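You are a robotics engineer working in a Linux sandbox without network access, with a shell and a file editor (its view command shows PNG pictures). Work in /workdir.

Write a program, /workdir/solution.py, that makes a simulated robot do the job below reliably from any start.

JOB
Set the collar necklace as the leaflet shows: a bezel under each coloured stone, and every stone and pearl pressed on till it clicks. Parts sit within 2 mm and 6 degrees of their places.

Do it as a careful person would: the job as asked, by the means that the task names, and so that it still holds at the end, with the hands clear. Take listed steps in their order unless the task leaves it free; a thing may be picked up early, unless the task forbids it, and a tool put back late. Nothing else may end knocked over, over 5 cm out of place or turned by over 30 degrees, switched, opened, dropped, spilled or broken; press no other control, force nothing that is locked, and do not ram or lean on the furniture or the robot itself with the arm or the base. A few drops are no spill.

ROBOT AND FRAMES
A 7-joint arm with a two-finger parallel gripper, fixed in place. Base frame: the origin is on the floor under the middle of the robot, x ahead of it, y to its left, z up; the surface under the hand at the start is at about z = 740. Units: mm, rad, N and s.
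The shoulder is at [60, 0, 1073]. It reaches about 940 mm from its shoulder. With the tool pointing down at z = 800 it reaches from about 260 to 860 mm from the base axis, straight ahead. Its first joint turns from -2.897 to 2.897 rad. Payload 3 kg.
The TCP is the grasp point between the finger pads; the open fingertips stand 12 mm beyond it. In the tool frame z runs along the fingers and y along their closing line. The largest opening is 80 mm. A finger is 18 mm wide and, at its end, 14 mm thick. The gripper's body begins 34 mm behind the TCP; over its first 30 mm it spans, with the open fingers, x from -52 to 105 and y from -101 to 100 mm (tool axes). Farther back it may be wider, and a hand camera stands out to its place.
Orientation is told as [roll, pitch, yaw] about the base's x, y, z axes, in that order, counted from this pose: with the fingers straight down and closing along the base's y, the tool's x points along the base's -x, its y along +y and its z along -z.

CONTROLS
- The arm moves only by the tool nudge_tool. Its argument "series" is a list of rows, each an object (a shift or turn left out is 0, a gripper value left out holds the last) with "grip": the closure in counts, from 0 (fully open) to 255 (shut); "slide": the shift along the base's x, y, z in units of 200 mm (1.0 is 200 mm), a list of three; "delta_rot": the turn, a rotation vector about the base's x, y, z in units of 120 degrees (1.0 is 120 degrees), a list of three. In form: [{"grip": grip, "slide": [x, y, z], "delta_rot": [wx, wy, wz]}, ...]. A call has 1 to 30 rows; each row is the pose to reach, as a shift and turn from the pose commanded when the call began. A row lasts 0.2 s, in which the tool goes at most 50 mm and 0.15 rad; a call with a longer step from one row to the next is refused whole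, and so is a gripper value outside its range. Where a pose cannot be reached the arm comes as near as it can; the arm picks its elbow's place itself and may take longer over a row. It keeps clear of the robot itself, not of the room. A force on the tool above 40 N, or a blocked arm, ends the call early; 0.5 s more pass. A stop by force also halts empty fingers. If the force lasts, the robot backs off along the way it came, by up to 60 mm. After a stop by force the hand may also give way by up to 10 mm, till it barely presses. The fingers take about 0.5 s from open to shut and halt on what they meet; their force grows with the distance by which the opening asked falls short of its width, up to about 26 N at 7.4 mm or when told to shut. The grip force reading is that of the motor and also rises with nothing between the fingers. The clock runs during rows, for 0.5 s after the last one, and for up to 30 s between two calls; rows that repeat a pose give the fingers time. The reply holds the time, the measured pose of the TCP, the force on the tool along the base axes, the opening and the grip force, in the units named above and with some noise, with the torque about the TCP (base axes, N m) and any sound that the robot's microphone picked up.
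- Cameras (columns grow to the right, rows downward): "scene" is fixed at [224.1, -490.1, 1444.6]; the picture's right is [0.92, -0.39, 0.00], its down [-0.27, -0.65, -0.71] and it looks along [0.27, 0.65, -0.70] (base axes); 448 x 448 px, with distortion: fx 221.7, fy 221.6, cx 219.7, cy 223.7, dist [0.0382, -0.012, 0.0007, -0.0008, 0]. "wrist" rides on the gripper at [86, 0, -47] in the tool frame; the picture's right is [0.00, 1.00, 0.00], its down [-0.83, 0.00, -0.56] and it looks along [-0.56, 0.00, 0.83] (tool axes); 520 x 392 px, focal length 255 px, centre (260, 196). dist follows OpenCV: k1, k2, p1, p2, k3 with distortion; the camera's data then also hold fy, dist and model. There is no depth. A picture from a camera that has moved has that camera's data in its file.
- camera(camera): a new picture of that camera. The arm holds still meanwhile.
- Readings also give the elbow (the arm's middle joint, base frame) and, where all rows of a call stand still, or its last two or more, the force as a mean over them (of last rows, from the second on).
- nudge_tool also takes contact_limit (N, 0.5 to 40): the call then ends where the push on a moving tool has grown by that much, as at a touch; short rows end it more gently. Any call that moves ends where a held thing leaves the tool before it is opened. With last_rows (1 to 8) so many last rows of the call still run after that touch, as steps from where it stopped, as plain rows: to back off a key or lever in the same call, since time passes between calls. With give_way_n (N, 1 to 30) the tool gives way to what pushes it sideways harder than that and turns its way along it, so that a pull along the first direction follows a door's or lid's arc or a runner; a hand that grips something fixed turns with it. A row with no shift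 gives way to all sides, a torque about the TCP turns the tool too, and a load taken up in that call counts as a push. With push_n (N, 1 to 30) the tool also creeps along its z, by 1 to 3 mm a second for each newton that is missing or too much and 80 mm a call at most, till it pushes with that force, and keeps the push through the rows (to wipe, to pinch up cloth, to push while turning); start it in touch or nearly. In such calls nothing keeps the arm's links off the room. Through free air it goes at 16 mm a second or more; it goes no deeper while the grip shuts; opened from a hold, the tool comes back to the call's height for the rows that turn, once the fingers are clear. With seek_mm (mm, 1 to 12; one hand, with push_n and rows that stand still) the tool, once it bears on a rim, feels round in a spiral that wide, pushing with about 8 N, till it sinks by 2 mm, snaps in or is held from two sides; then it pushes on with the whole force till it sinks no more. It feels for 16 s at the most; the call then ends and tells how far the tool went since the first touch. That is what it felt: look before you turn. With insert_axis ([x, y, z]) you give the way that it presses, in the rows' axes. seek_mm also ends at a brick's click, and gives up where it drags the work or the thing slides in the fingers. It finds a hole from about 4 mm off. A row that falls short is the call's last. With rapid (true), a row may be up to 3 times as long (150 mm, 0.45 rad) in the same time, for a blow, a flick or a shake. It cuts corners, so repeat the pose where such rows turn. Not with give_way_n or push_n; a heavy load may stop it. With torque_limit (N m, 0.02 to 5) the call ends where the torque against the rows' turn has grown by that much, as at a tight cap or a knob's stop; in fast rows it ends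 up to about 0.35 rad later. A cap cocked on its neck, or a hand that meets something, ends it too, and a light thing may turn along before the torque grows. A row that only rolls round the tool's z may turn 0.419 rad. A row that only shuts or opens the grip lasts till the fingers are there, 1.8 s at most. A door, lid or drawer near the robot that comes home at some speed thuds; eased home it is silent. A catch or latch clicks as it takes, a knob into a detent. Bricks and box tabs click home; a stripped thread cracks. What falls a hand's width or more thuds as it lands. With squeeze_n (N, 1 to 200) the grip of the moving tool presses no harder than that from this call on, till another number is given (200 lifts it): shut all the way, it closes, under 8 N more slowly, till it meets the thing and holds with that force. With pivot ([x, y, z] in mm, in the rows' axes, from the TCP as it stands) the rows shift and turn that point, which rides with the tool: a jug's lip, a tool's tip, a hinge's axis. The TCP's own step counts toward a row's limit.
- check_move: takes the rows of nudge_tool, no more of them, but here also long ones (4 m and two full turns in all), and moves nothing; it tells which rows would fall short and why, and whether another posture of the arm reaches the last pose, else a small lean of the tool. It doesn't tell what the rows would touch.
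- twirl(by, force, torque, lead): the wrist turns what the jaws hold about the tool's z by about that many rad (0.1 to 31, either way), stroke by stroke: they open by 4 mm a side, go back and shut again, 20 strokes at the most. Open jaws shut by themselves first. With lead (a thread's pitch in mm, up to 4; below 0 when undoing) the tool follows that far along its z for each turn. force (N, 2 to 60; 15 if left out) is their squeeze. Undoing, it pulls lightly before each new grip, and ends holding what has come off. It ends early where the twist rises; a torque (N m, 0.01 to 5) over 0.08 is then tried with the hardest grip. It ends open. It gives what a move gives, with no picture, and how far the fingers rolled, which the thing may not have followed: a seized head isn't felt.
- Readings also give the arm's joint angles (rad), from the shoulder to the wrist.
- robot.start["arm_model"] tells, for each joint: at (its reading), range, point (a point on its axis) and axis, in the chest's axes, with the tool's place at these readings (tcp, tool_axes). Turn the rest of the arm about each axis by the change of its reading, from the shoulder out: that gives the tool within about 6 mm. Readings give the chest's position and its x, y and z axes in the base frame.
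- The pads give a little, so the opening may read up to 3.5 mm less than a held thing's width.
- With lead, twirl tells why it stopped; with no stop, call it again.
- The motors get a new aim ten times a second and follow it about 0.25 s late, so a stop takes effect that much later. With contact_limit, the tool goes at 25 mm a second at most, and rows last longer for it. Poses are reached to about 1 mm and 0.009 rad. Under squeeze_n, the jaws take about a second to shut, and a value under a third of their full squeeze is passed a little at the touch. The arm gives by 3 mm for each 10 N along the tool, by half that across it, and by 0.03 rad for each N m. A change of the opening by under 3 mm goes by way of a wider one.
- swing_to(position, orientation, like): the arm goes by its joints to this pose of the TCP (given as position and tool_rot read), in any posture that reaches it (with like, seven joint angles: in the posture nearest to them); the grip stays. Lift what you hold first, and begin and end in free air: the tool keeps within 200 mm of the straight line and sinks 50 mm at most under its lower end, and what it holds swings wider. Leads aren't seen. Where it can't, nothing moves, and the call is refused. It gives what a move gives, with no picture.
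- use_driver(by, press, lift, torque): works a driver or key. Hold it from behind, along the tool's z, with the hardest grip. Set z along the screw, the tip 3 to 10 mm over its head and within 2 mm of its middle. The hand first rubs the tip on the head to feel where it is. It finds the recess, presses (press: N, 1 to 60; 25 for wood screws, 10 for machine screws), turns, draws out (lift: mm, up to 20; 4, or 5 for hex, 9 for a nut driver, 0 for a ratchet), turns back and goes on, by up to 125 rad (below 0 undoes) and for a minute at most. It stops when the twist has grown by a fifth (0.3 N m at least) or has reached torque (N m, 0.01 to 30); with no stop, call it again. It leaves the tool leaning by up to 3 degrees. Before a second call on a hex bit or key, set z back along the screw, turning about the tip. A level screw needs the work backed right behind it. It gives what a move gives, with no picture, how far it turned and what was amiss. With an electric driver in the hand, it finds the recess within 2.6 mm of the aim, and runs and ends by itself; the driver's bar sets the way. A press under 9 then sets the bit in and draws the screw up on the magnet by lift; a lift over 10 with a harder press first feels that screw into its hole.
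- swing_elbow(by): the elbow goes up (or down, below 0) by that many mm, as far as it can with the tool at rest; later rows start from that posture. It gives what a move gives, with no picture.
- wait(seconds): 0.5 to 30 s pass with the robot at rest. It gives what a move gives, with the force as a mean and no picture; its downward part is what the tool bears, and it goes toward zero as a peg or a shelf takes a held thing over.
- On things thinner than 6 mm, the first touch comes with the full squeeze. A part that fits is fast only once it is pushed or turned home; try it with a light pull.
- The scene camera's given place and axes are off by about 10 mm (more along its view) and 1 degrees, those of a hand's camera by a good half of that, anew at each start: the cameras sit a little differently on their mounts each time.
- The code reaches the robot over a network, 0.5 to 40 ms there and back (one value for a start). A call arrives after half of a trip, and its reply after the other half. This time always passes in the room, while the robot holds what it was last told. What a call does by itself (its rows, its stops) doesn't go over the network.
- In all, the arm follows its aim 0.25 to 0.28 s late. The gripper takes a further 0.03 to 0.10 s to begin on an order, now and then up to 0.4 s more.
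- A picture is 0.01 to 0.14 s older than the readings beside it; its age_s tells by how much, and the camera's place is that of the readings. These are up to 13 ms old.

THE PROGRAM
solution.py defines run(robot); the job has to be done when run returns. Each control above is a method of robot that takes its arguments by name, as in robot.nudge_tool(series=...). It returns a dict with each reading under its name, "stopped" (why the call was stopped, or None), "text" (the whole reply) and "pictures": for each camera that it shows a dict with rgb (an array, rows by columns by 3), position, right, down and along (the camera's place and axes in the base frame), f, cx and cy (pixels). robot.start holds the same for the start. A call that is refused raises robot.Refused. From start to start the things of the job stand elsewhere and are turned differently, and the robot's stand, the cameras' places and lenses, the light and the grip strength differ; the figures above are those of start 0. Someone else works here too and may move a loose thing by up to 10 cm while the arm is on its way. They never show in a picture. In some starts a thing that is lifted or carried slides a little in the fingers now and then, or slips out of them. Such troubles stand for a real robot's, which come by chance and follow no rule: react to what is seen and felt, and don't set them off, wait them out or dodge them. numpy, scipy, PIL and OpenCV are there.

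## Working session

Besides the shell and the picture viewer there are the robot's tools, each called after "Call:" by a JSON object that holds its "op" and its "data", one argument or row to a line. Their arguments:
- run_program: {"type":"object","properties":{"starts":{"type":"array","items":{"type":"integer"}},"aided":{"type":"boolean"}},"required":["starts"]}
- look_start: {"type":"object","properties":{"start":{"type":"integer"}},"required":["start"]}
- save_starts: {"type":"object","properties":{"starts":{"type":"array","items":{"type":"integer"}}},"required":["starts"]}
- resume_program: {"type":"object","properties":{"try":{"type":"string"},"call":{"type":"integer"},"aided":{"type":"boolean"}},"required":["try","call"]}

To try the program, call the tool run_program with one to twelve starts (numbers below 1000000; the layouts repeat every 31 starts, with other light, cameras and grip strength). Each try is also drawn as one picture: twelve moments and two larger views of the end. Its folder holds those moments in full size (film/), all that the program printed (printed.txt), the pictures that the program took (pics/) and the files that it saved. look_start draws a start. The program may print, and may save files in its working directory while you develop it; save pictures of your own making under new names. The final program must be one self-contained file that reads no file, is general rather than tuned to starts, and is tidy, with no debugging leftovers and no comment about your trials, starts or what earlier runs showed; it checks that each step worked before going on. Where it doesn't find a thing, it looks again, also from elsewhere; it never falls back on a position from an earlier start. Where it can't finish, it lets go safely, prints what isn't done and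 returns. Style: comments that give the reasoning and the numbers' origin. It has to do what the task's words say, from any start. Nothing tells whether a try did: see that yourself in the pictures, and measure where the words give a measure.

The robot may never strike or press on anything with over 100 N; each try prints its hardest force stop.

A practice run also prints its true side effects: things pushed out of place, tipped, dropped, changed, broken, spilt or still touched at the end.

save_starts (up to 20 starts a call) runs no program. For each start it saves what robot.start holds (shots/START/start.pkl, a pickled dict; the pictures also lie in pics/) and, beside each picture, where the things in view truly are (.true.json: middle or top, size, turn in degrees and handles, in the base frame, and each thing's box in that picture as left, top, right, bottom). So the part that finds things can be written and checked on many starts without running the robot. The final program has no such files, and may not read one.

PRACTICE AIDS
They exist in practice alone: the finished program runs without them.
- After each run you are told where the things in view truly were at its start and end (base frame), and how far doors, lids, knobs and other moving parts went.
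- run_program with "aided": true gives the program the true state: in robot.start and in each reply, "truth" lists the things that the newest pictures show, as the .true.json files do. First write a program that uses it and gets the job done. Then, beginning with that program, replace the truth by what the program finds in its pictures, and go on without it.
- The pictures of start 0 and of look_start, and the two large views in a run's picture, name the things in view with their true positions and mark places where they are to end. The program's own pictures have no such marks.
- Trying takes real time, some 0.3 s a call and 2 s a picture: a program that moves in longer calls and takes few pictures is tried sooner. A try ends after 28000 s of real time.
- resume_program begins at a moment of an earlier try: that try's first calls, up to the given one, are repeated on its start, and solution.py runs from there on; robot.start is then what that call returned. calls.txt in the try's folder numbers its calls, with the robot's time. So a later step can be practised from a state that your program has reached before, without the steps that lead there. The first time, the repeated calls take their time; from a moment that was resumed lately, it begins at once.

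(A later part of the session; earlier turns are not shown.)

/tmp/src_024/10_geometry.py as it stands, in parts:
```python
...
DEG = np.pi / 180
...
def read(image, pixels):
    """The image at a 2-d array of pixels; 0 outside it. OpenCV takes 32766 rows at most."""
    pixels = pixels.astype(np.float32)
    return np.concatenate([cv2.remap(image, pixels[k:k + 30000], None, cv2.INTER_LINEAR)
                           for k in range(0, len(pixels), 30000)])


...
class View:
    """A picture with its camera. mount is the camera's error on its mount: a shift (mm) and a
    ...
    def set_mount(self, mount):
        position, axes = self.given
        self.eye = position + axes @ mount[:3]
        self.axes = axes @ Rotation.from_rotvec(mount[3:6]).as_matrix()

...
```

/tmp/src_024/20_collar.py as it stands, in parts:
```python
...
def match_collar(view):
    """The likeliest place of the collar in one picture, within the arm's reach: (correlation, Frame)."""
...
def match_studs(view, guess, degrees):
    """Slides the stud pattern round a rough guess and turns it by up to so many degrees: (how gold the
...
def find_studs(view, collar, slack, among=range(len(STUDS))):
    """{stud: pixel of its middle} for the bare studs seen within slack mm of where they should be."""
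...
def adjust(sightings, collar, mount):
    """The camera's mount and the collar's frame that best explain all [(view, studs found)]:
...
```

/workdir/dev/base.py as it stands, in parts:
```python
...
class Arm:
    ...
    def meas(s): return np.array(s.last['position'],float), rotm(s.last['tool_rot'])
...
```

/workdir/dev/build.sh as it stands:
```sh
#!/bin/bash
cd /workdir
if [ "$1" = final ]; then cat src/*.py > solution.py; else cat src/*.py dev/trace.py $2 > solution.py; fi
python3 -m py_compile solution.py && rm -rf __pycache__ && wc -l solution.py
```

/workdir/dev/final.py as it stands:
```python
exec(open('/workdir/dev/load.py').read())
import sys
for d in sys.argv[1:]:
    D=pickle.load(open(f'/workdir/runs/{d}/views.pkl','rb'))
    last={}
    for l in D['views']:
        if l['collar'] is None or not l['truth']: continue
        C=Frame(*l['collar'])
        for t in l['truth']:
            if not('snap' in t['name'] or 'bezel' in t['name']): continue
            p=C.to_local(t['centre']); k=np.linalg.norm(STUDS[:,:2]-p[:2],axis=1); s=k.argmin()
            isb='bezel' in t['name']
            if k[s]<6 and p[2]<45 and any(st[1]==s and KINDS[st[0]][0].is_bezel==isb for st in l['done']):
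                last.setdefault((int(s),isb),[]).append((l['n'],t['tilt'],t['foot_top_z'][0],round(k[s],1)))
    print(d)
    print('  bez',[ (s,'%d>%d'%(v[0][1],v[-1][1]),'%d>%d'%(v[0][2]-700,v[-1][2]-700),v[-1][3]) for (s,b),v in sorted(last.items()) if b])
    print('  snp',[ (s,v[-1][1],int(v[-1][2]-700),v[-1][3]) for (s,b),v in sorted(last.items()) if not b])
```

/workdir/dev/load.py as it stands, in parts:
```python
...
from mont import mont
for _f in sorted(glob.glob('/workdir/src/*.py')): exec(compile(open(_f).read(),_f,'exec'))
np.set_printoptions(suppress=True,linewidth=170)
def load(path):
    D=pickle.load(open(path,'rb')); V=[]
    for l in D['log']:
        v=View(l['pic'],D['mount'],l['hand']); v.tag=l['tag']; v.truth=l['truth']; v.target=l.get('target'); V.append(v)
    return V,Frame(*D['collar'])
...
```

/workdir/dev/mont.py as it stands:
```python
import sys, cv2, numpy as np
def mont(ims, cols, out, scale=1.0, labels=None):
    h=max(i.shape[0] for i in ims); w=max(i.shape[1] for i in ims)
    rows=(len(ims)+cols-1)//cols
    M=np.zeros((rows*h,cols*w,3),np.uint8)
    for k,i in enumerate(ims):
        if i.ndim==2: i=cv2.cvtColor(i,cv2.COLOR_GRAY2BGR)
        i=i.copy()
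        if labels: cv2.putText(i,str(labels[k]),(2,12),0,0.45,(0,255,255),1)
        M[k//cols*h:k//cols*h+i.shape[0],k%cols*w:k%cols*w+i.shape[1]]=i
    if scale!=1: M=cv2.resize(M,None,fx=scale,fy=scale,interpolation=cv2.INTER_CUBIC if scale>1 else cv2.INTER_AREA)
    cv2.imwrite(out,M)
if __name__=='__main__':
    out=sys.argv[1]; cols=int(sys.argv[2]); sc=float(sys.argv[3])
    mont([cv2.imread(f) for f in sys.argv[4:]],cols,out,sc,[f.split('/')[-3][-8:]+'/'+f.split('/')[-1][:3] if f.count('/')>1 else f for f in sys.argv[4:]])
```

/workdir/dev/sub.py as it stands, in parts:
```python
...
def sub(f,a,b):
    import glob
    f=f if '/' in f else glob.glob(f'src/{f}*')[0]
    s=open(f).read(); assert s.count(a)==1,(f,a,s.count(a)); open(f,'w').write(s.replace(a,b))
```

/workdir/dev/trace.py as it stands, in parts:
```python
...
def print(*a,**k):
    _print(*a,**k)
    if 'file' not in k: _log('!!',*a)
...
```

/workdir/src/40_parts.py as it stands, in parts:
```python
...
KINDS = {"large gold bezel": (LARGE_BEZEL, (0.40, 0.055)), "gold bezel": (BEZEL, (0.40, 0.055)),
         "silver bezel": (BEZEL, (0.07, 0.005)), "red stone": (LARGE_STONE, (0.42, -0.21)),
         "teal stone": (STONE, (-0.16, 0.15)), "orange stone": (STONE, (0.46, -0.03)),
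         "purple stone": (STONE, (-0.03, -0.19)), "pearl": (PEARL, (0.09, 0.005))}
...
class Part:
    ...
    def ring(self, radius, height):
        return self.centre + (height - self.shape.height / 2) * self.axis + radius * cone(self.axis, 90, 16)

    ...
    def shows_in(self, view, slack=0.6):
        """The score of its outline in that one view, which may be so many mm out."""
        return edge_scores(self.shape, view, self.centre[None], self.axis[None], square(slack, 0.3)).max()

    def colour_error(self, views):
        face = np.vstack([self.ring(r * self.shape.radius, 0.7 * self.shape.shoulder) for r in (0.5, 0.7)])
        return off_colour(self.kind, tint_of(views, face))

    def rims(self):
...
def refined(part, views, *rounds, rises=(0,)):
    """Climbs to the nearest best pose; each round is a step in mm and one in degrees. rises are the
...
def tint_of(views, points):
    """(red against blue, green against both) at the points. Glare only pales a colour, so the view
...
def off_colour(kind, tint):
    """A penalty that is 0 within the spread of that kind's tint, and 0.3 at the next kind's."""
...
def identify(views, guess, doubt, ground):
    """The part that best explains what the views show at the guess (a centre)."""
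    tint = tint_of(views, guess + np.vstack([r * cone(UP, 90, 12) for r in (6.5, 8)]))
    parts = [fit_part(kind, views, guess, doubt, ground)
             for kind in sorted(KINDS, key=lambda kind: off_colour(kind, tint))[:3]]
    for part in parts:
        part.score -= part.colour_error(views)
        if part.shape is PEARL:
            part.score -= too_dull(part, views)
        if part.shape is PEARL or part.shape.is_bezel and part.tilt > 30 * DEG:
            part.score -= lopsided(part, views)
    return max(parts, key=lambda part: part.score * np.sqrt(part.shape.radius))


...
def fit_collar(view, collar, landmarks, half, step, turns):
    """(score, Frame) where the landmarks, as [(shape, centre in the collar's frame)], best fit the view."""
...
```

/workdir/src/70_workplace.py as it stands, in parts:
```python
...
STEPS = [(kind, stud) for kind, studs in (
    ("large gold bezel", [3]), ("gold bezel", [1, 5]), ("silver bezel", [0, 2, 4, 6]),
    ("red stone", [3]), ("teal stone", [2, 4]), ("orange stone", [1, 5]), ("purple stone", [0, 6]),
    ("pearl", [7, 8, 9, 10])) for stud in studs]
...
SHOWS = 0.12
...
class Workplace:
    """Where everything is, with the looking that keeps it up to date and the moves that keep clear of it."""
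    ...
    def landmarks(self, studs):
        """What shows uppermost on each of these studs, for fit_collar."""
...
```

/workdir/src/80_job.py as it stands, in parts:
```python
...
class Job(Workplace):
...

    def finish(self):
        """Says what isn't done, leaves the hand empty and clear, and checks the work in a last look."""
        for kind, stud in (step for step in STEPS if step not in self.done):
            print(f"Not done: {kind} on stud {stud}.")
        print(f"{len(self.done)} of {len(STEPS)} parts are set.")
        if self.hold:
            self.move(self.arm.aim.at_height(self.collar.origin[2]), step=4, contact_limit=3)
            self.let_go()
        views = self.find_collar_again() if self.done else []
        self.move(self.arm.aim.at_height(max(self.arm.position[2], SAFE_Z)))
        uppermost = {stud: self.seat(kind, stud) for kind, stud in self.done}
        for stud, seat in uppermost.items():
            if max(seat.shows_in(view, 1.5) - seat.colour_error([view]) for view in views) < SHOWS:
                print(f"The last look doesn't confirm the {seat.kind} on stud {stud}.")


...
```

View /workdir/view/m34.png

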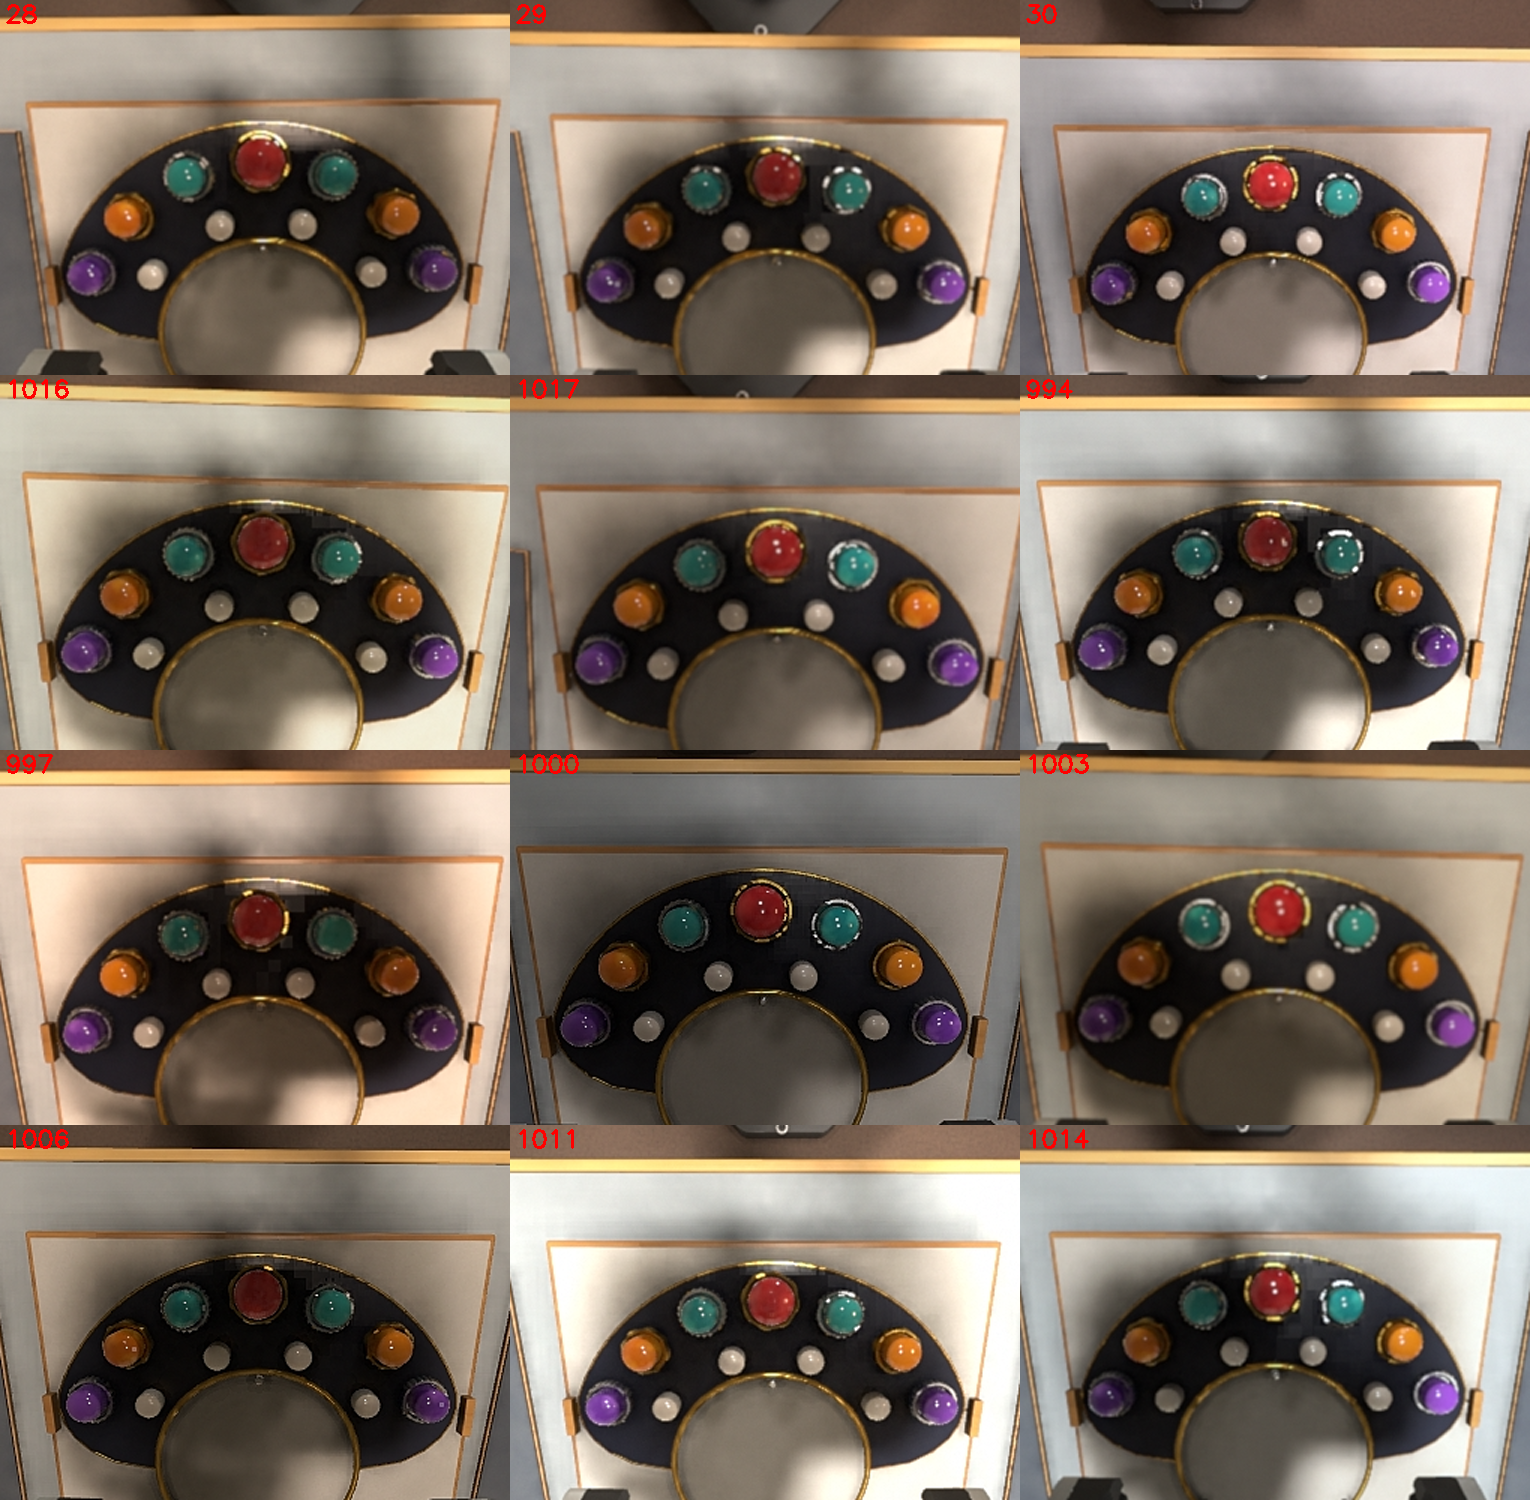

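```bash
cd /workdir && cat > dev/meas.py <<'E'
exec(open('/workdir/dev/load.py').read())
import json
def pics(d):
    F=sorted(glob.glob(f'/workdir/runs/{d}/pics/*_wrist.png'),key=lambda p:int(p.split('/')[-1].split('_')[0]))
    out=[]
    for f in F:
        p=json.load(open(f[:-3]+'json')); p['rgb']=cv2.imread(f)[:,:,::-1]; out.append((int(f.split('/')[-1].split('_')[0]),p))
    return out
def one(d):
    P=pics(d)
    # the stud views: the first pictures in which the collar's bare studs show from close by
    V=[View(p) for _,p in P[:14]]
    k0=None
    for k,v in enumerate(V):
        if k==0: continue
        sc,g=match_collar(v)
        if g:
            gold,C=match_studs(v,g,45)
            if gold>0.08: k0=k; break
    mount=np.zeros(6); S=[(V[k0],find_studs(V[k0],C,4))]
    for v in V[k0+1:k0+7]:
        mount,C,_=adjust(S,C,mount); v.set_mount(mount)
        S.append((v,find_studs(v,match_studs(v,C,6)[1],4)))
    mount,C,_=adjust(S,C,mount)
    S=[(v,find_studs(v,C,3)) for v,_ in S[1:]]
    mount,C,err=adjust(S,C,mount)
    W=Workplace(None); W.collar=C; W.done=list(STEPS)
    L=[View(p,mount) for _,p in P[-2:]]
    marks=W.landmarks(range(11))
    for v in L: _,W.collar=fit_collar(v,W.collar,marks,3,0.2,np.arange(-6,7)*DEG/4)
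    up={s:W.seat(k,s) for k,s in STEPS}
    rows=[]
    for s,seat in sorted(up.items()):
        q=refined(seat,L,(0.6,3),(0.25,1.5),(0.12,1.0),rises=(-2,0,2))
        rows.append((np.hypot(*(q.centre-seat.centre)[:2]),(q.centre-seat.centre)[2],q.tilt/DEG,q.score))
    rows=np.array(rows); red=up[3]
    return (f"{d} calerr {err:.2f} collar moved {np.linalg.norm(W.collar.origin-C.origin):.1f} mm {(W.collar.yaw-C.yaw)/DEG:.1f} deg | off max {rows[:,0].max():.1f} dz {rows[:,1].min():.1f}..{rows[:,1].max():.1f} tilt max {rows[:,2].max():.1f} minscore {rows[:,3].min():.2f}"
            f" | pearls off {np.round(rows[7:,0],1)} dz {np.round(rows[7:,1],1)} | red shows {[round(float(red.shows_in(v,1.5)),2) for v in L]} colour {[round(float(red.colour_error([v])),2) for v in L]}")
if __name__=='__main__':
    from multiprocessing import Pool
    with Pool(4) as p:
        for r in p.map(one,sys.argv[1:]): print(r)
E
time python dev/meas.py $(cd runs; ls -d 034_*)
```

```text
034_start1000 calerr 0.18 collar moved 1.0 mm 0.5 deg | off max 1.9 dz 1.0..2.2 tilt max 7.3 minscore 0.35 | pearls off [1.4 1.3 1.2 1. ] dz [1.6 1.8 2.  1.6] | red shows [0.26, 0.37] colour [0.16, 0.19]
034_start1003 calerr 0.19 collar moved 0.8 mm 0.2 deg | off max 1.9 dz -1.7..2.7 tilt max 6.9 minscore 0.29 | pearls off [0.1 0.2 0.8 0.5] dz [ 0.4 -0.  -1.5  0.8] | red shows [0.29, 0.25] colour [0.23, 0.14]
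034_start1006 calerr 0.21 collar moved 0.8 mm 0.2 deg | off max 0.8 dz -0.1..1.1 tilt max 7.8 minscore 0.38 | pearls off [0.8 0.4 0.6 0.6] dz [1.1 0.9 1.  0.8] | red shows [0.48, 0.42] colour [0.0, 0.09]
034_start1011 calerr 0.18 collar moved 1.0 mm 0.2 deg | off max 0.9 dz -0.6..2.0 tilt max 4.5 minscore 0.37 | pearls off [0.6 0.7 0.5 0.7] dz [0.9 1.1 0.7 1.2] | red shows [0.51, 0.45] colour [0.0, 0.03]
034_start1014 calerr 0.22 collar moved 1.0 mm 0.5 deg | off max 1.2 dz -0.5..2.6 tilt max 8.7 minscore 0.28 | pearls off [0.6 0.7 0.4 1.1] dz [ 0.9  1.1 -0.5  1.8] | red shows [0.18, 0.43] colour [0.06, 0.03]
034_start1016 calerr 0.19 collar moved 0.8 mm 0.5 deg | off max 1.1 dz -0.2..2.0 tilt max 9.7 minscore 0.36 | pearls off [1.1 0.8 0.4 0.8] dz [1.6 1.5 0.6 1.6] | red shows [0.43, 0.26] colour [0.0, 0.0]
034_start1017 calerr 0.20 collar moved 0.8 mm 0.5 deg | off max 1.1 dz -0.3..1.8 tilt max 4.1 minscore 0.32 | pearls off [1.  0.4 0.5 0.6] dz [1.4 0.8 0.4 1.2] | red shows [0.25, 0.34] colour [0.09, 0.0]
034_start28 calerr 0.19 collar moved 1.1 mm 0.5 deg | off max 1.2 dz -0.5..1.8 tilt max 6.4 minscore 0.37 | pearls off [1.2 0.9 0.5 0.9] dz [ 1.4  1.2 -0.5  1.8] | red shows [0.37, 0.48] colour [0.02, 0.1]
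034_start29 calerr 0.22 collar moved 1.2 mm 0.5 deg | off max 1.7 dz -1.5..3.1 tilt max 6.2 minscore 0.27 | pearls off [0.7 0.7 0.3 0.4] dz [ 1.   1.2 -0.3  1. ] | red shows [0.35, 0.36] colour [0.0, 0.11]
034_start30 calerr 0.13 collar moved 0.8 mm 0.3 deg | off max 1.3 dz -0.5..1.4 tilt max 7.3 minscore 0.34 | pearls off [0.9 0.6 0.6 0.8] dz [1.4 0.9 0.7 1.1] | red shows [0.14, 0.41] colour [0.12, 0.07]
034_start994 calerr 0.18 collar moved 1.3 mm 0.3 deg | off max 1.8 dz 0.2..2.6 tilt max 3.9 minscore 0.35 | pearls off [1.6 1.3 1.2 1.8] dz [1.9 1.9 1.8 2.3] | red shows [0.31, 0.34] colour [0.0, 0.0]
034_start997 calerr 0.18 collar moved 1.0 mm 0.2 deg | off max 1.0 dz -0.3..1.4 tilt max 5.3 minscore 0.25 | pearls off [0.4 0.5 0.6 1. ] dz [0.9 1.  0.7 1.1] | red shows [0.24, 0.28] colour [0.13, 0.19]
real	0m16.117s
user	0m28.652s
sys	0m1.439s
```

```bash
cd /workdir && cat > /tmp/l34.py <<'E'
import cv2,glob,numpy as np
T=[]
for s in [28,29,30,997]:
    f=sorted(glob.glob(f'runs/034_start{s}/pics/*_wrist.png'),key=lambda p:int(p.split('/')[-1].split('_')[0]))
    im=cv2.imread(f[8])[::-1,::-1].copy()
    im=cv2.resize(im,None,fx=1.6,fy=1.6,interpolation=cv2.INTER_CUBIC)
    cv2.putText(im,str(s),(5,22),0,0.8,(0,0,255),2); T.append(im)
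cv2.imwrite('view/l34.png',np.vstack([np.hstack(T[i:i+2]) for i in range(0,4,2)]))
E
python /tmp/l34.py
```

```text
(no output)
```

View /workdir/view/l34.png

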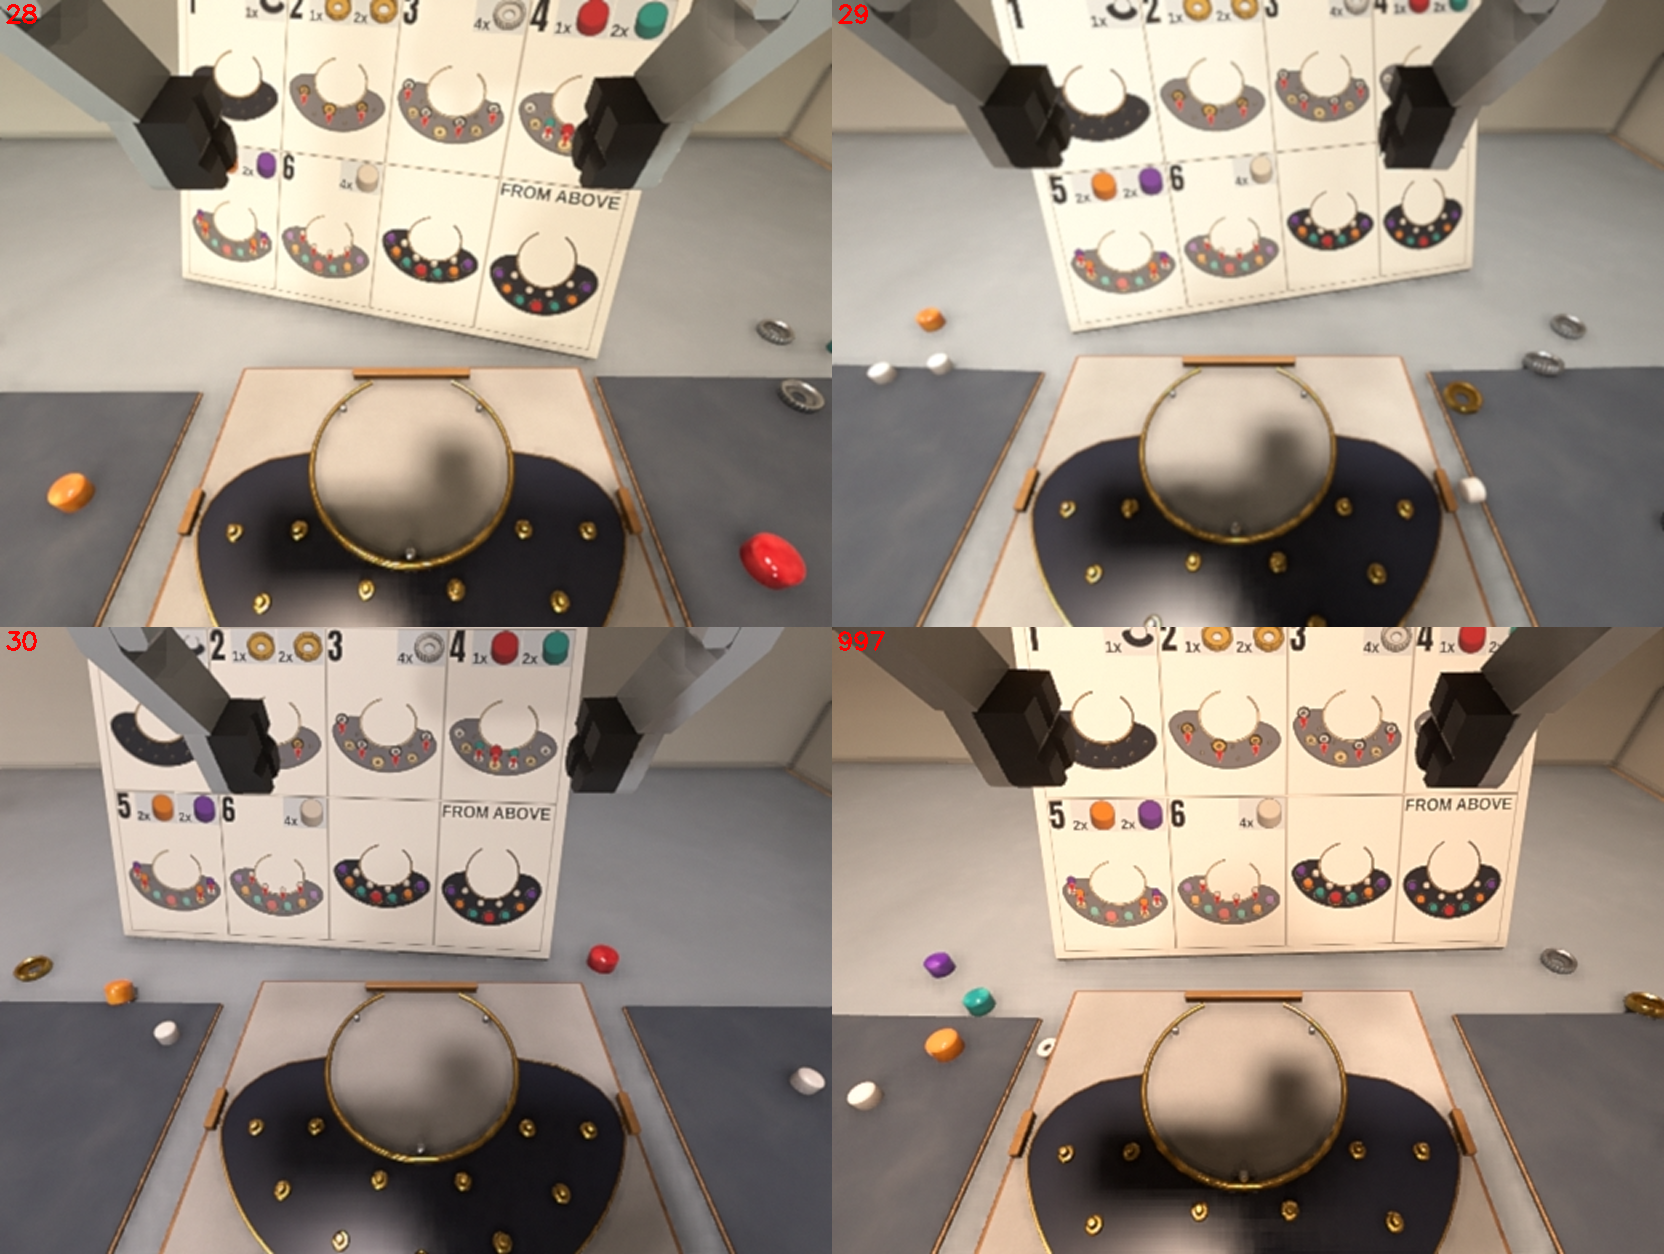

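```bash
cd /workdir && python dev/final.py 032_start24 032_start25 032_start55 032_start56 033_start48 033_start51; python dev/meas.py 032_start24 032_start25 032_start55 032_start56 033_start48 033_start51 | cut -c1-130
```

```text
032_start24
  bez [(0, '0>0', '66>66', np.float64(1.8)), (1, '0>0', '66>66', np.float64(0.3)), (2, '0>0', '66>66', np.float64(0.3)), (3, '0>0', '66>66', np.float64(0.5)), (4, '0>0', '66>66', np.float64(0.5)), (5, '0>0', '66>66', np.float64(1.0)), (6, '0>0', '66>66', np.float64(1.1))]
  snp [(0, 0, 69, np.float64(1.4)), (1, 0, 69, np.float64(1.7)), (2, 0, 69, np.float64(0.8)), (3, 0, 69, np.float64(0.8)), (4, 0, 69, np.float64(0.5)), (5, 0, 69, np.float64(0.6)), (6, 0, 69, np.float64(1.1)), (7, 0, 69, np.float64(1.4)), (8, 0, 69, np.float64(0.9))]
032_start25
  bez [(0, '0>0', '66>66', np.float64(0.6)), (1, '0>0', '66>66', np.float64(0.8)), (2, '0>0', '66>66', np.float64(0.6)), (3, '0>0', '66>66', np.float64(0.6)), (4, '0>0', '66>66', np.float64(0.5)), (5, '0>0', '66>66', np.float64(1.3)), (6, '0>0', '66>66', np.float64(0.5))]
  snp [(0, 0, 69, np.float64(0.8)), (1, 0, 69, np.float64(0.2)), (2, 0, 69, np.float64(0.6)), (3, 0, 69, np.float64(0.4)), (4, 0, 69, np.float64(0.5)), (5, 0, 69, np.float64(0.4)), (6, 0, 69, np.float64(0.5)), (7, 0, 69, np.float64(1.1)), (8, 0, 69, np.float64(1.8)), (9, 0, 69, np.float64(0.4)), (10, 0, 69, np.float64(1.0))]
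032_start55
  bez [(0, '0>0', '66>66', np.float64(1.9)), (1, '0>0', '66>66', np.float64(0.2)), (2, '0>0', '66>66', np.float64(0.8)), (3, '0>0', '66>66', np.float64(0.7)), (4, '0>0', '66>66', np.float64(1.2)), (5, '0>0', '66>66', np.float64(0.6)), (6, '0>0', '66>66', np.float64(0.9))]
  snp [(0, 0, 69, np.float64(0.9)), (1, 0, 69, np.float64(1.1)), (2, 0, 69, np.float64(0.8)), (3, 0, 69, np.float64(0.5)), (4, 0, 69, np.float64(0.4)), (5, 0, 69, np.float64(0.6)), (6, 0, 69, np.float64(0.9)), (7, 0, 69, np.float64(0.4)), (8, 0, 69, np.float64(0.6)), (9, 0, 69, np.float64(0.2))]
032_start56
  bez [(0, '0>0', '66>66', np.float64(1.4)), (1, '0>0', '66>66', np.float64(0.3)), (2, '0>0', '66>66', np.float64(0.3)), (3, '0>0', '66>66', np.float64(0.5)), (4, '0>0', '66>66', np.float64(0.7)), (5, '0>0', '66>66', np.float64(1.0)), (6, '0>0', '66>66', np.float64(1.8))]
  snp [(0, 0, 69, np.float64(0.4)), (1, 0, 69, np.float64(0.3)), (2, 0, 69, np.float64(0.3)), (3, 0, 69, np.float64(0.5)), (4, 0, 69, np.float64(0.5)), (5, 0, 69, np.float64(1.0)), (6, 0, 69, np.float64(1.1)), (7, 0, 69, np.float64(1.0)), (8, 0, 69, np.float64(0.3)), (9, 0, 69, np.float64(0.7))]
033_start48
  bez [(0, '0>0', '66>66', np.float64(0.2)), (1, '0>0', '66>66', np.float64(1.1)), (2, '0>0', '66>66', np.float64(1.2)), (3, '0>0', '66>66', np.float64(1.3)), (4, '0>0', '66>66', np.float64(0.8)), (5, '0>0', '66>66', np.float64(1.2)), (6, '0>0', '66>66', np.float64(0.9))]
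  snp [(0, 0, 69, np.float64(0.2)), (1, 0, 69, np.float64(0.1)), (2, 0, 69, np.float64(1.2)), (3, 0, 69, np.float64(0.3)), (4, 0, 69, np.float64(1.3)), (5, 0, 69, np.float64(0.7)), (6, 0, 69, np.float64(0.9)), (7, 0, 69, np.float64(0.8)), (8, 0, 69, np.float64(0.2))]
033_start51
  bez [(0, '0>0', '66>66', np.float64(1.4)), (1, '0>0', '66>66', np.float64(1.3)), (2, '0>0', '66>66', np.float64(1.3)), (3, '0>0', '66>66', np.float64(0.5)), (4, '0>0', '66>66', np.float64(0.7)), (5, '0>0', '66>66', np.float64(1.0)), (6, '0>0', '66>66', np.float64(2.0))]
  snp [(0, 0, 69, np.float64(1.4)), (1, 0, 69, np.float64(1.3)), (2, 0, 69, np.float64(0.8)), (3, 0, 69, np.float64(0.8)), (4, 0, 69, np.float64(0.5)), (5, 0, 69, np.float64(0.6)), (6, 0, 69, np.float64(1.1)), (8, 0, 69, np.float64(0.9)), (9, 0, 69, np.float64(0.4))]
032_start24 calerr 0.17 collar moved 0.7 mm 0.2 deg | off max 0.8 dz -0.4..1.2 tilt max 4.5 minscore 0.34 | pearls off [0.6 0.4 0.
032_start25 calerr 0.15 collar moved 0.8 mm 0.2 deg | off max 1.2 dz 0.6..2.2 tilt max 6.3 minscore 0.29 | pearls off [0.8 0.5 0.5
032_start55 calerr 0.17 collar moved 0.7 mm 0.5 deg | off max 1.6 dz -1.6..1.3 tilt max 4.7 minscore 0.26 | pearls off [0.7 0.3 0.
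032_start56 calerr 0.17 collar moved 1.0 mm 0.5 deg | off max 1.8 dz -0.8..1.7 tilt max 7.0 minscore 0.29 | pearls off [1.  0.9 0.
033_start48 calerr 0.18 collar moved 0.8 mm 0.2 deg | off max 1.5 dz -1.0..2.2 tilt max 6.3 minscore 0.32 | pearls off [0.5 0.1 0.
033_start51 calerr 0.16 collar moved 0.7 mm 0.2 deg | off max 0.9 dz -0.4..1.7 tilt max 4.5 minscore 0.39 | pearls off [0.2 0.4 0.
```

```bash
cd /workdir && cat > /tmp/tint.py <<'E'
src=open('/workdir/dev/meas.py').read()
src=src[:src.index("    rows=[]")]+'''
    out=[]
    for s,seat in sorted(up.items()):
        face=np.vstack([seat.ring(r*seat.shape.radius,0.7*seat.shape.shoulder) for r in (0.5,0.7)])
        for v in L:
            t=tint_of([v],face)
            out.append((d,seat.kind,t,seat.shows_in(v,1.5),s))
    return out
from multiprocessing import Pool
with Pool(4) as p: R=sum(p.map(one,sys.argv[1:]),[])
for k in KINDS:
    T=np.array([r[2] for r in R if r[1]==k and r[2] is not None])
    if not len(T): continue
    sh=np.array([r[3] for r in R if r[1]==k]).reshape(-1,2).max(1)
    print(k,KINDS[k][1],'n',len(T),'min',T.min(0).round(2),'med',np.median(T,0).round(2),'max',T.max(0).round(2),'pen max %.2f'%max(off_colour(k,t) for t in T),'shows min %.2f'%sh.min(),
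      'nearest wrong',sum(min((q for q in KINDS if not KINDS[q][0].is_bezel),key=lambda q:off_colour(q,t))!=k for t in T))
for r in R:
    if r[1]=='red stone': print(r[0],r[2].round(2),'%.2f'%off_colour(r[1],r[2]),end=' | ')
'''
exec(src)
E
python /tmp/tint.py $(cd runs; ls -d 034_* 024_start1? 024_start2[012367] 032_* 033_*)
```

```text
red stone (0.42, -0.21) n 56 min [ 0.44 -0.3 ] med [ 0.49 -0.26] max [ 0.56 -0.22] pen max 0.23 shows min 0.24 nearest wrong 0
teal stone (-0.16, 0.15) n 112 min [-0.28  0.15] med [-0.21  0.17] max [-0.09  0.2 ] pen max 0.04 shows min 0.25 nearest wrong 0
orange stone (0.46, -0.03) n 112 min [ 0.44 -0.07] med [ 0.5  -0.03] max [0.57 0.02] pen max 0.03 shows min 0.40 nearest wrong 0
purple stone (-0.03, -0.19) n 112 min [-0.14 -0.28] med [-0.08 -0.24] max [ 0.01 -0.2 ] pen max 0.21 shows min 0.25 nearest wrong 0
pearl (0.09, 0.005) n 211 min [ 0.02 -0.01] med [0.08 0.  ] max [0.17 0.01] pen max 0.00 shows min 0.74 nearest wrong 0
024_start16 [ 0.47 -0.23] 0.00 | 024_start16 [ 0.51 -0.25] 0.03 | 024_start17 [ 0.52 -0.29] 0.18 | 024_start17 [ 0.5  -0.26] 0.06 | 024_start18 [ 0.51 -0.28] 0.15 | 024_start18 [ 0.49 -0.25] 0.00 | 024_start19 [ 0.45 -0.25] 0.00 | 024_start19 [ 0.47 -0.27] 0.05 | 024_start20 [ 0.47 -0.26] 0.01 | 024_start20 [ 0.49 -0.26] 0.03 | 024_start21 [ 0.49 -0.28] 0.10 | 024_start21 [ 0.51 -0.3 ] 0.18 | 024_start22 [ 0.49 -0.25] 0.01 | 024_start22 [ 0.51 -0.27] 0.10 | 024_start23 [ 0.47 -0.26] 0.02 | 024_start23 [ 0.48 -0.27] 0.05 | 024_start26 [ 0.48 -0.26] 0.01 | 024_start26 [ 0.49 -0.26] 0.03 | 024_start27 [ 0.5  -0.28] 0.10 | 024_start27 [ 0.49 -0.27] 0.10 | 032_start24 [ 0.48 -0.25] 0.00 | 032_start24 [ 0.51 -0.27] 0.11 | 032_start25 [ 0.49 -0.27] 0.10 | 032_start25 [ 0.49 -0.26] 0.04 | 032_start55 [ 0.51 -0.26] 0.07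 | 032_start55 [ 0.53 -0.27] 0.13 | 032_start56 [ 0.48 -0.27] 0.05 | 032_start56 [ 0.47 -0.24] 0.00 | 033_start48 [ 0.51 -0.29] 0.17 | 033_start48 [ 0.5  -0.28] 0.11 | 033_start51 [ 0.5  -0.26] 0.07 | 033_start51 [ 0.52 -0.28] 0.14 | 034_start1000 [ 0.5  -0.29] 0.16 | 034_start1000 [ 0.51 -0.29] 0.19 | 034_start1003 [ 0.54 -0.3 ] 0.23 | 034_start1003 [ 0.54 -0.27] 0.14 | 034_start1006 [ 0.49 -0.24] 0.00 | 034_start1006 [ 0.52 -0.26] 0.09 | 034_start1011 [ 0.45 -0.24] 0.00 | 034_start1011 [ 0.47 -0.26] 0.03 | 034_start1014 [ 0.47 -0.27] 0.06 | 034_start1014 [ 0.48 -0.26] 0.03 | 034_start1016 [ 0.46 -0.22] 0.00 | 034_start1016 [ 0.47 -0.24] 0.00 | 034_start1017 [ 0.5  -0.27] 0.09 | 034_start1017 [ 0.46 -0.24] 0.00 | 034_start28 [ 0.49 -0.25] 0.02 | 034_start28 [ 0.51 -0.27] 0.10 | 034_start29 [ 0.47 -0.25] 0.00 | 034_start29 [ 0.51 -0.27] 0.11 | 034_start30 [ 0.48 -0.28] 0.12 | 034_start30 [ 0.48 -0.27] 0.07 | 034_start994 [ 0.44 -0.23] 0.00 | 034_start994 [ 0.46 -0.25] 0.00 | 034_start997 [ 0.54 -0.27] 0.13 | 034_start997 [ 0.56 -0.28] 0.19 | 
```

```bash
cd /workdir && rm -rf /tmp/src_034 && cp -r src /tmp/src_034 && cat dev/sub.py && ls src && grep -n "colour_error" src/*.py && cat > /tmp/e.py <<'E'
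exec(open('/workdir/dev/sub.py').read())
import glob
def where(t): return [f.split('/')[-1][:2] for f in sorted(glob.glob('/workdir/src/*.py')) if t in open(f).read()][0]
old='''    def colour_error(self, views):
        face = np.vstack([self.ring(r * self.shape.radius, 0.7 * self.shape.shoulder) for r in (0.5, 0.7)])
        return off_colour(self.kind, tint_of(views, face))
'''
new='''    def tint_in(self, views):
        face = np.vstack([self.ring(r * self.shape.radius, 0.7 * self.shape.shoulder) for r in (0.5, 0.7)])
        return tint_of(views, face)
'''
sub(where(old),old,new)
old="        part.score -= part.colour_error(views)\n"
sub(where(old),old,"        part.score -= off_colour(part.kind, part.tint_in(views))\n")
old='''            if max(seat.shows_in(view, 1.5) - seat.colour_error([view]) for view in views) < SHOWS:
'''
new='''            if not any(self.confirms(view, seat) for view in views):
'''
sub(where(old),old,new)
old='''    def finish(self):
'''
new='''    def confirms(self, view, seat):
        """Does the outline show, in the right colour? A stone's colour is deeper on the collar than on
        the bench, so its tint is only weighed against that of the kind which suits it best."""
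        tint = seat.tint_in([view])
        wrong_colour = off_colour(seat.kind, tint) - min(off_colour(kind, tint) for kind in KINDS)
        return seat.shows_in(view, 1.5) - wrong_colour >= SHOWS

    def finish(self):
'''
sub(where(old),old,new)
E
python /tmp/e.py && diff -r /tmp/src_034 src; grep -n colour_error src/*.py dev/trace.py
cat > /tmp/conf.py <<'E'
src=open('/workdir/dev/meas.py').read()
src=src[:src.index("    rows=[]")]+'''
    ok=lambda seat: any(Job.confirms(None,v,seat) for v in L)
    bad=[s for s,seat in up.items() if not ok(seat)]
    wrong=[(s,k) for s in range(11) for k in KINDS if not KINDS[k][0].is_bezel and k!=up[s].kind and ok(W.seat(k,s))]
    return d,bad,wrong
from multiprocessing import Pool
with Pool(4) as p:
    for r in p.map(one,sys.argv[1:]):
        if r[1] or r[2]: print(r)
print('checked',len(sys.argv)-1)
'''
exec(src)
E
python /tmp/conf.py $(cd runs; ls -d 034_* 024_* 032_* 033_*)
```

```text
import os; os.chdir('/workdir')
def sub(f,a,b):
    import glob
    f=f if '/' in f else glob.glob(f'src/{f}*')[0]
    s=open(f).read(); assert s.count(a)==1,(f,a,s.count(a)); open(f,'w').write(s.replace(a,b))
00_doc.py
10_geometry.py
20_collar.py
30_bench.py
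40_parts.py
50_arm.py
55_routes.py
60_grips.py
70_workplace.py
80_job.py
src/40_parts.py:73:    def colour_error(self, views):
src/40_parts.py:259:        part.score -= part.colour_error(views)
src/80_job.py:305:            if max(seat.shows_in(view, 1.5) - seat.colour_error([view]) for view in views) < SHOWS:
diff -r /tmp/src_034/40_parts.py src/40_parts.py
73c73
<     def colour_error(self, views):
---
>     def tint_in(self, views):
75c75
<         return off_colour(self.kind, tint_of(views, face))
---
>         return tint_of(views, face)
259c259
<         part.score -= part.colour_error(views)
---
>         part.score -= off_colour(part.kind, part.tint_in(views))
diff -r /tmp/src_034/80_job.py src/80_job.py
292a293,299
>     def confirms(self, view, seat):
>         """Does the outline show, in the right colour? A stone's colour is deeper on the collar than on
>         the bench, so its tint is only weighed against that of the kind which suits it best."""
>         tint = seat.tint_in([view])
>         wrong_colour = off_colour(seat.kind, tint) - min(off_colour(kind, tint) for kind in KINDS)
>         return seat.shows_in(view, 1.5) - wrong_colour >= SHOWS
> 
305c312
<             if max(seat.shows_in(view, 1.5) - seat.colour_error([view]) for view in views) < SHOWS:
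---
>             if not any(self.confirms(view, seat) for view in views):
('024_start24', [5], [])
('024_start25', [6], [])
checked 30
```

```bash
cd /workdir && cat > /tmp/mg.py <<'E'
import cv2,glob,numpy as np,json
def F(s): return sorted(glob.glob(f'runs/034_start{s}/pics/*_wrist.png'),key=lambda p:int(p.split('/')[-1].split('_')[0]))
for s,r in ((1003,range(17,26)),(994,range(36,62))):
    f=F(s)
    for k in r: print(s,k,f[k].split('/')[-1],json.load(open(f[k][:-3]+'json'))['position'])
E
python /tmp/mg.py
```

```text
1003 17 043_wrist.png [431.5, -55.5, 979.3]
1003 18 046_wrist.png [405.3, -12.5, 892.8]
1003 19 048_wrist.png [346.3, 13.1, 816.3]
1003 20 059_wrist.png [380.7, -12.6, 981.5]
1003 21 061_wrist.png [405.3, -10.4, 895.7]
1003 22 064_wrist.png [351.7, -51.1, 810.8]
1003 23 070_wrist.png [412.5, 213.3, 855.3]
1003 24 080_wrist.png [411.5, 213.8, 876.8]
1003 25 086_wrist.png [579.1, -74.3, 894.3]
994 36 139_wrist.png [454.9, 295.7, 855.0]
994 37 145_wrist.png [451.5, 294.9, 876.8]
994 38 148_wrist.png [298.0, 805.8, 889.4]
994 39 150_wrist.png [320.3, 842.7, 876.7]
994 40 164_wrist.png [196.3, 697.7, 894.5]
994 41 166_wrist.png [161.4, 663.2, 852.7]
994 42 172_wrist.png [269.1, 470.8, 855.1]
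994 43 180_wrist.png [271.2, 464.8, 876.1]
994 44 184_wrist.png [876.7, 223.7, 886.9]
994 45 186_wrist.png [775.1, 177.9, 829.0]
994 46 195_wrist.png [900.4, 212.6, 980.2]
994 47 197_wrist.png [859.1, 301.3, 895.4]
994 48 200_wrist.png [761.5, 244.6, 816.6]
994 49 212_wrist.png [728.3, 160.5, 887.5]
994 50 214_wrist.png [780.1, 105.4, 845.9]
994 51 220_wrist.png [361.0, 419.0, 855.9]
994 52 226_wrist.png [359.0, 417.9, 875.0]
994 53 228_wrist.png [768.2, 108.0, 892.8]
994 54 230_wrist.png [733.1, 71.0, 855.4]
994 55 238_wrist.png [301.5, 323.7, 862.2]
994 56 249_wrist.png [283.9, 777.0, 896.0]
994 57 251_wrist.png [251.9, 693.4, 846.4]
994 58 258_wrist.png [310.0, 355.9, 860.8]
994 59 265_wrist.png [658.0, 145.8, 899.1]
994 60 267_wrist.png [624.5, 113.4, 860.6]
994 61 273_wrist.png [333.2, 331.4, 862.5]
```

```bash
cd /workdir && cat > /tmp/mg.py <<'E'
import cv2,glob,numpy as np,json
rows=[]
for s,ns in ((1003,(46,48,61,64)),(994,(184,186,197,200))):
    T=[]
    for n in ns:
        im=cv2.imread(f'runs/034_start{s}/pics/{n:03d}_wrist.png'); im=cv2.resize(im,None,fx=0.85,fy=0.85,interpolation=cv2.INTER_AREA)
        cv2.putText(im,f'{s} {n}',(5,22),0,0.7,(0,0,255),2); T.append(im)
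    rows.append(np.hstack(T))
cv2.imwrite('view/mg.png',np.vstack(rows))
E
python /tmp/mg.py
```

```text
(no output)
```

View /workdir/view/mg.png

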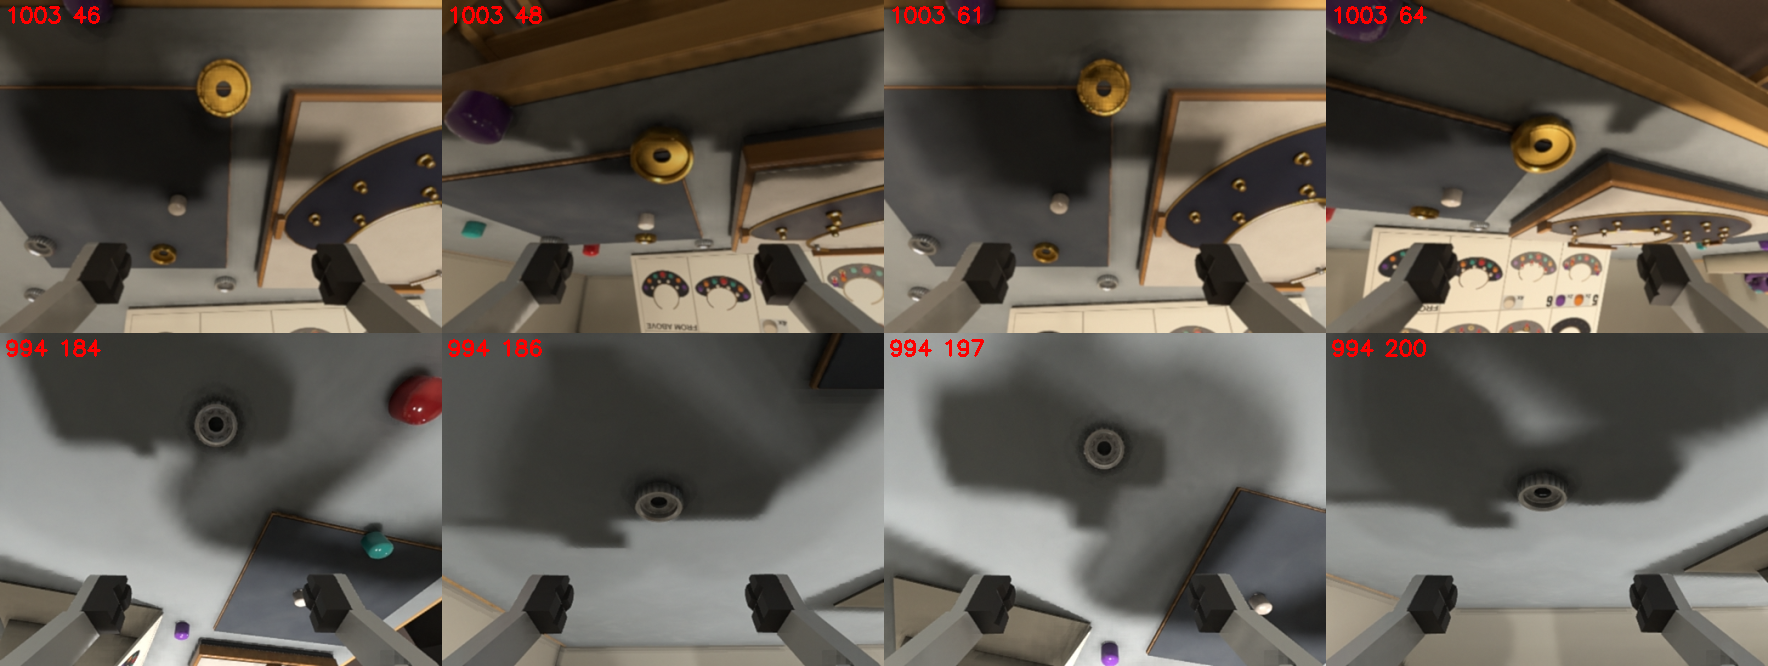

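```bash
cd /workdir && dev/build.sh final && awk 'length>119' solution.py | wc -l && python -m pyflakes solution.py 2>&1 | head
```

```text
1783 solution.py
0
python3.13: No module named pyflakes
```

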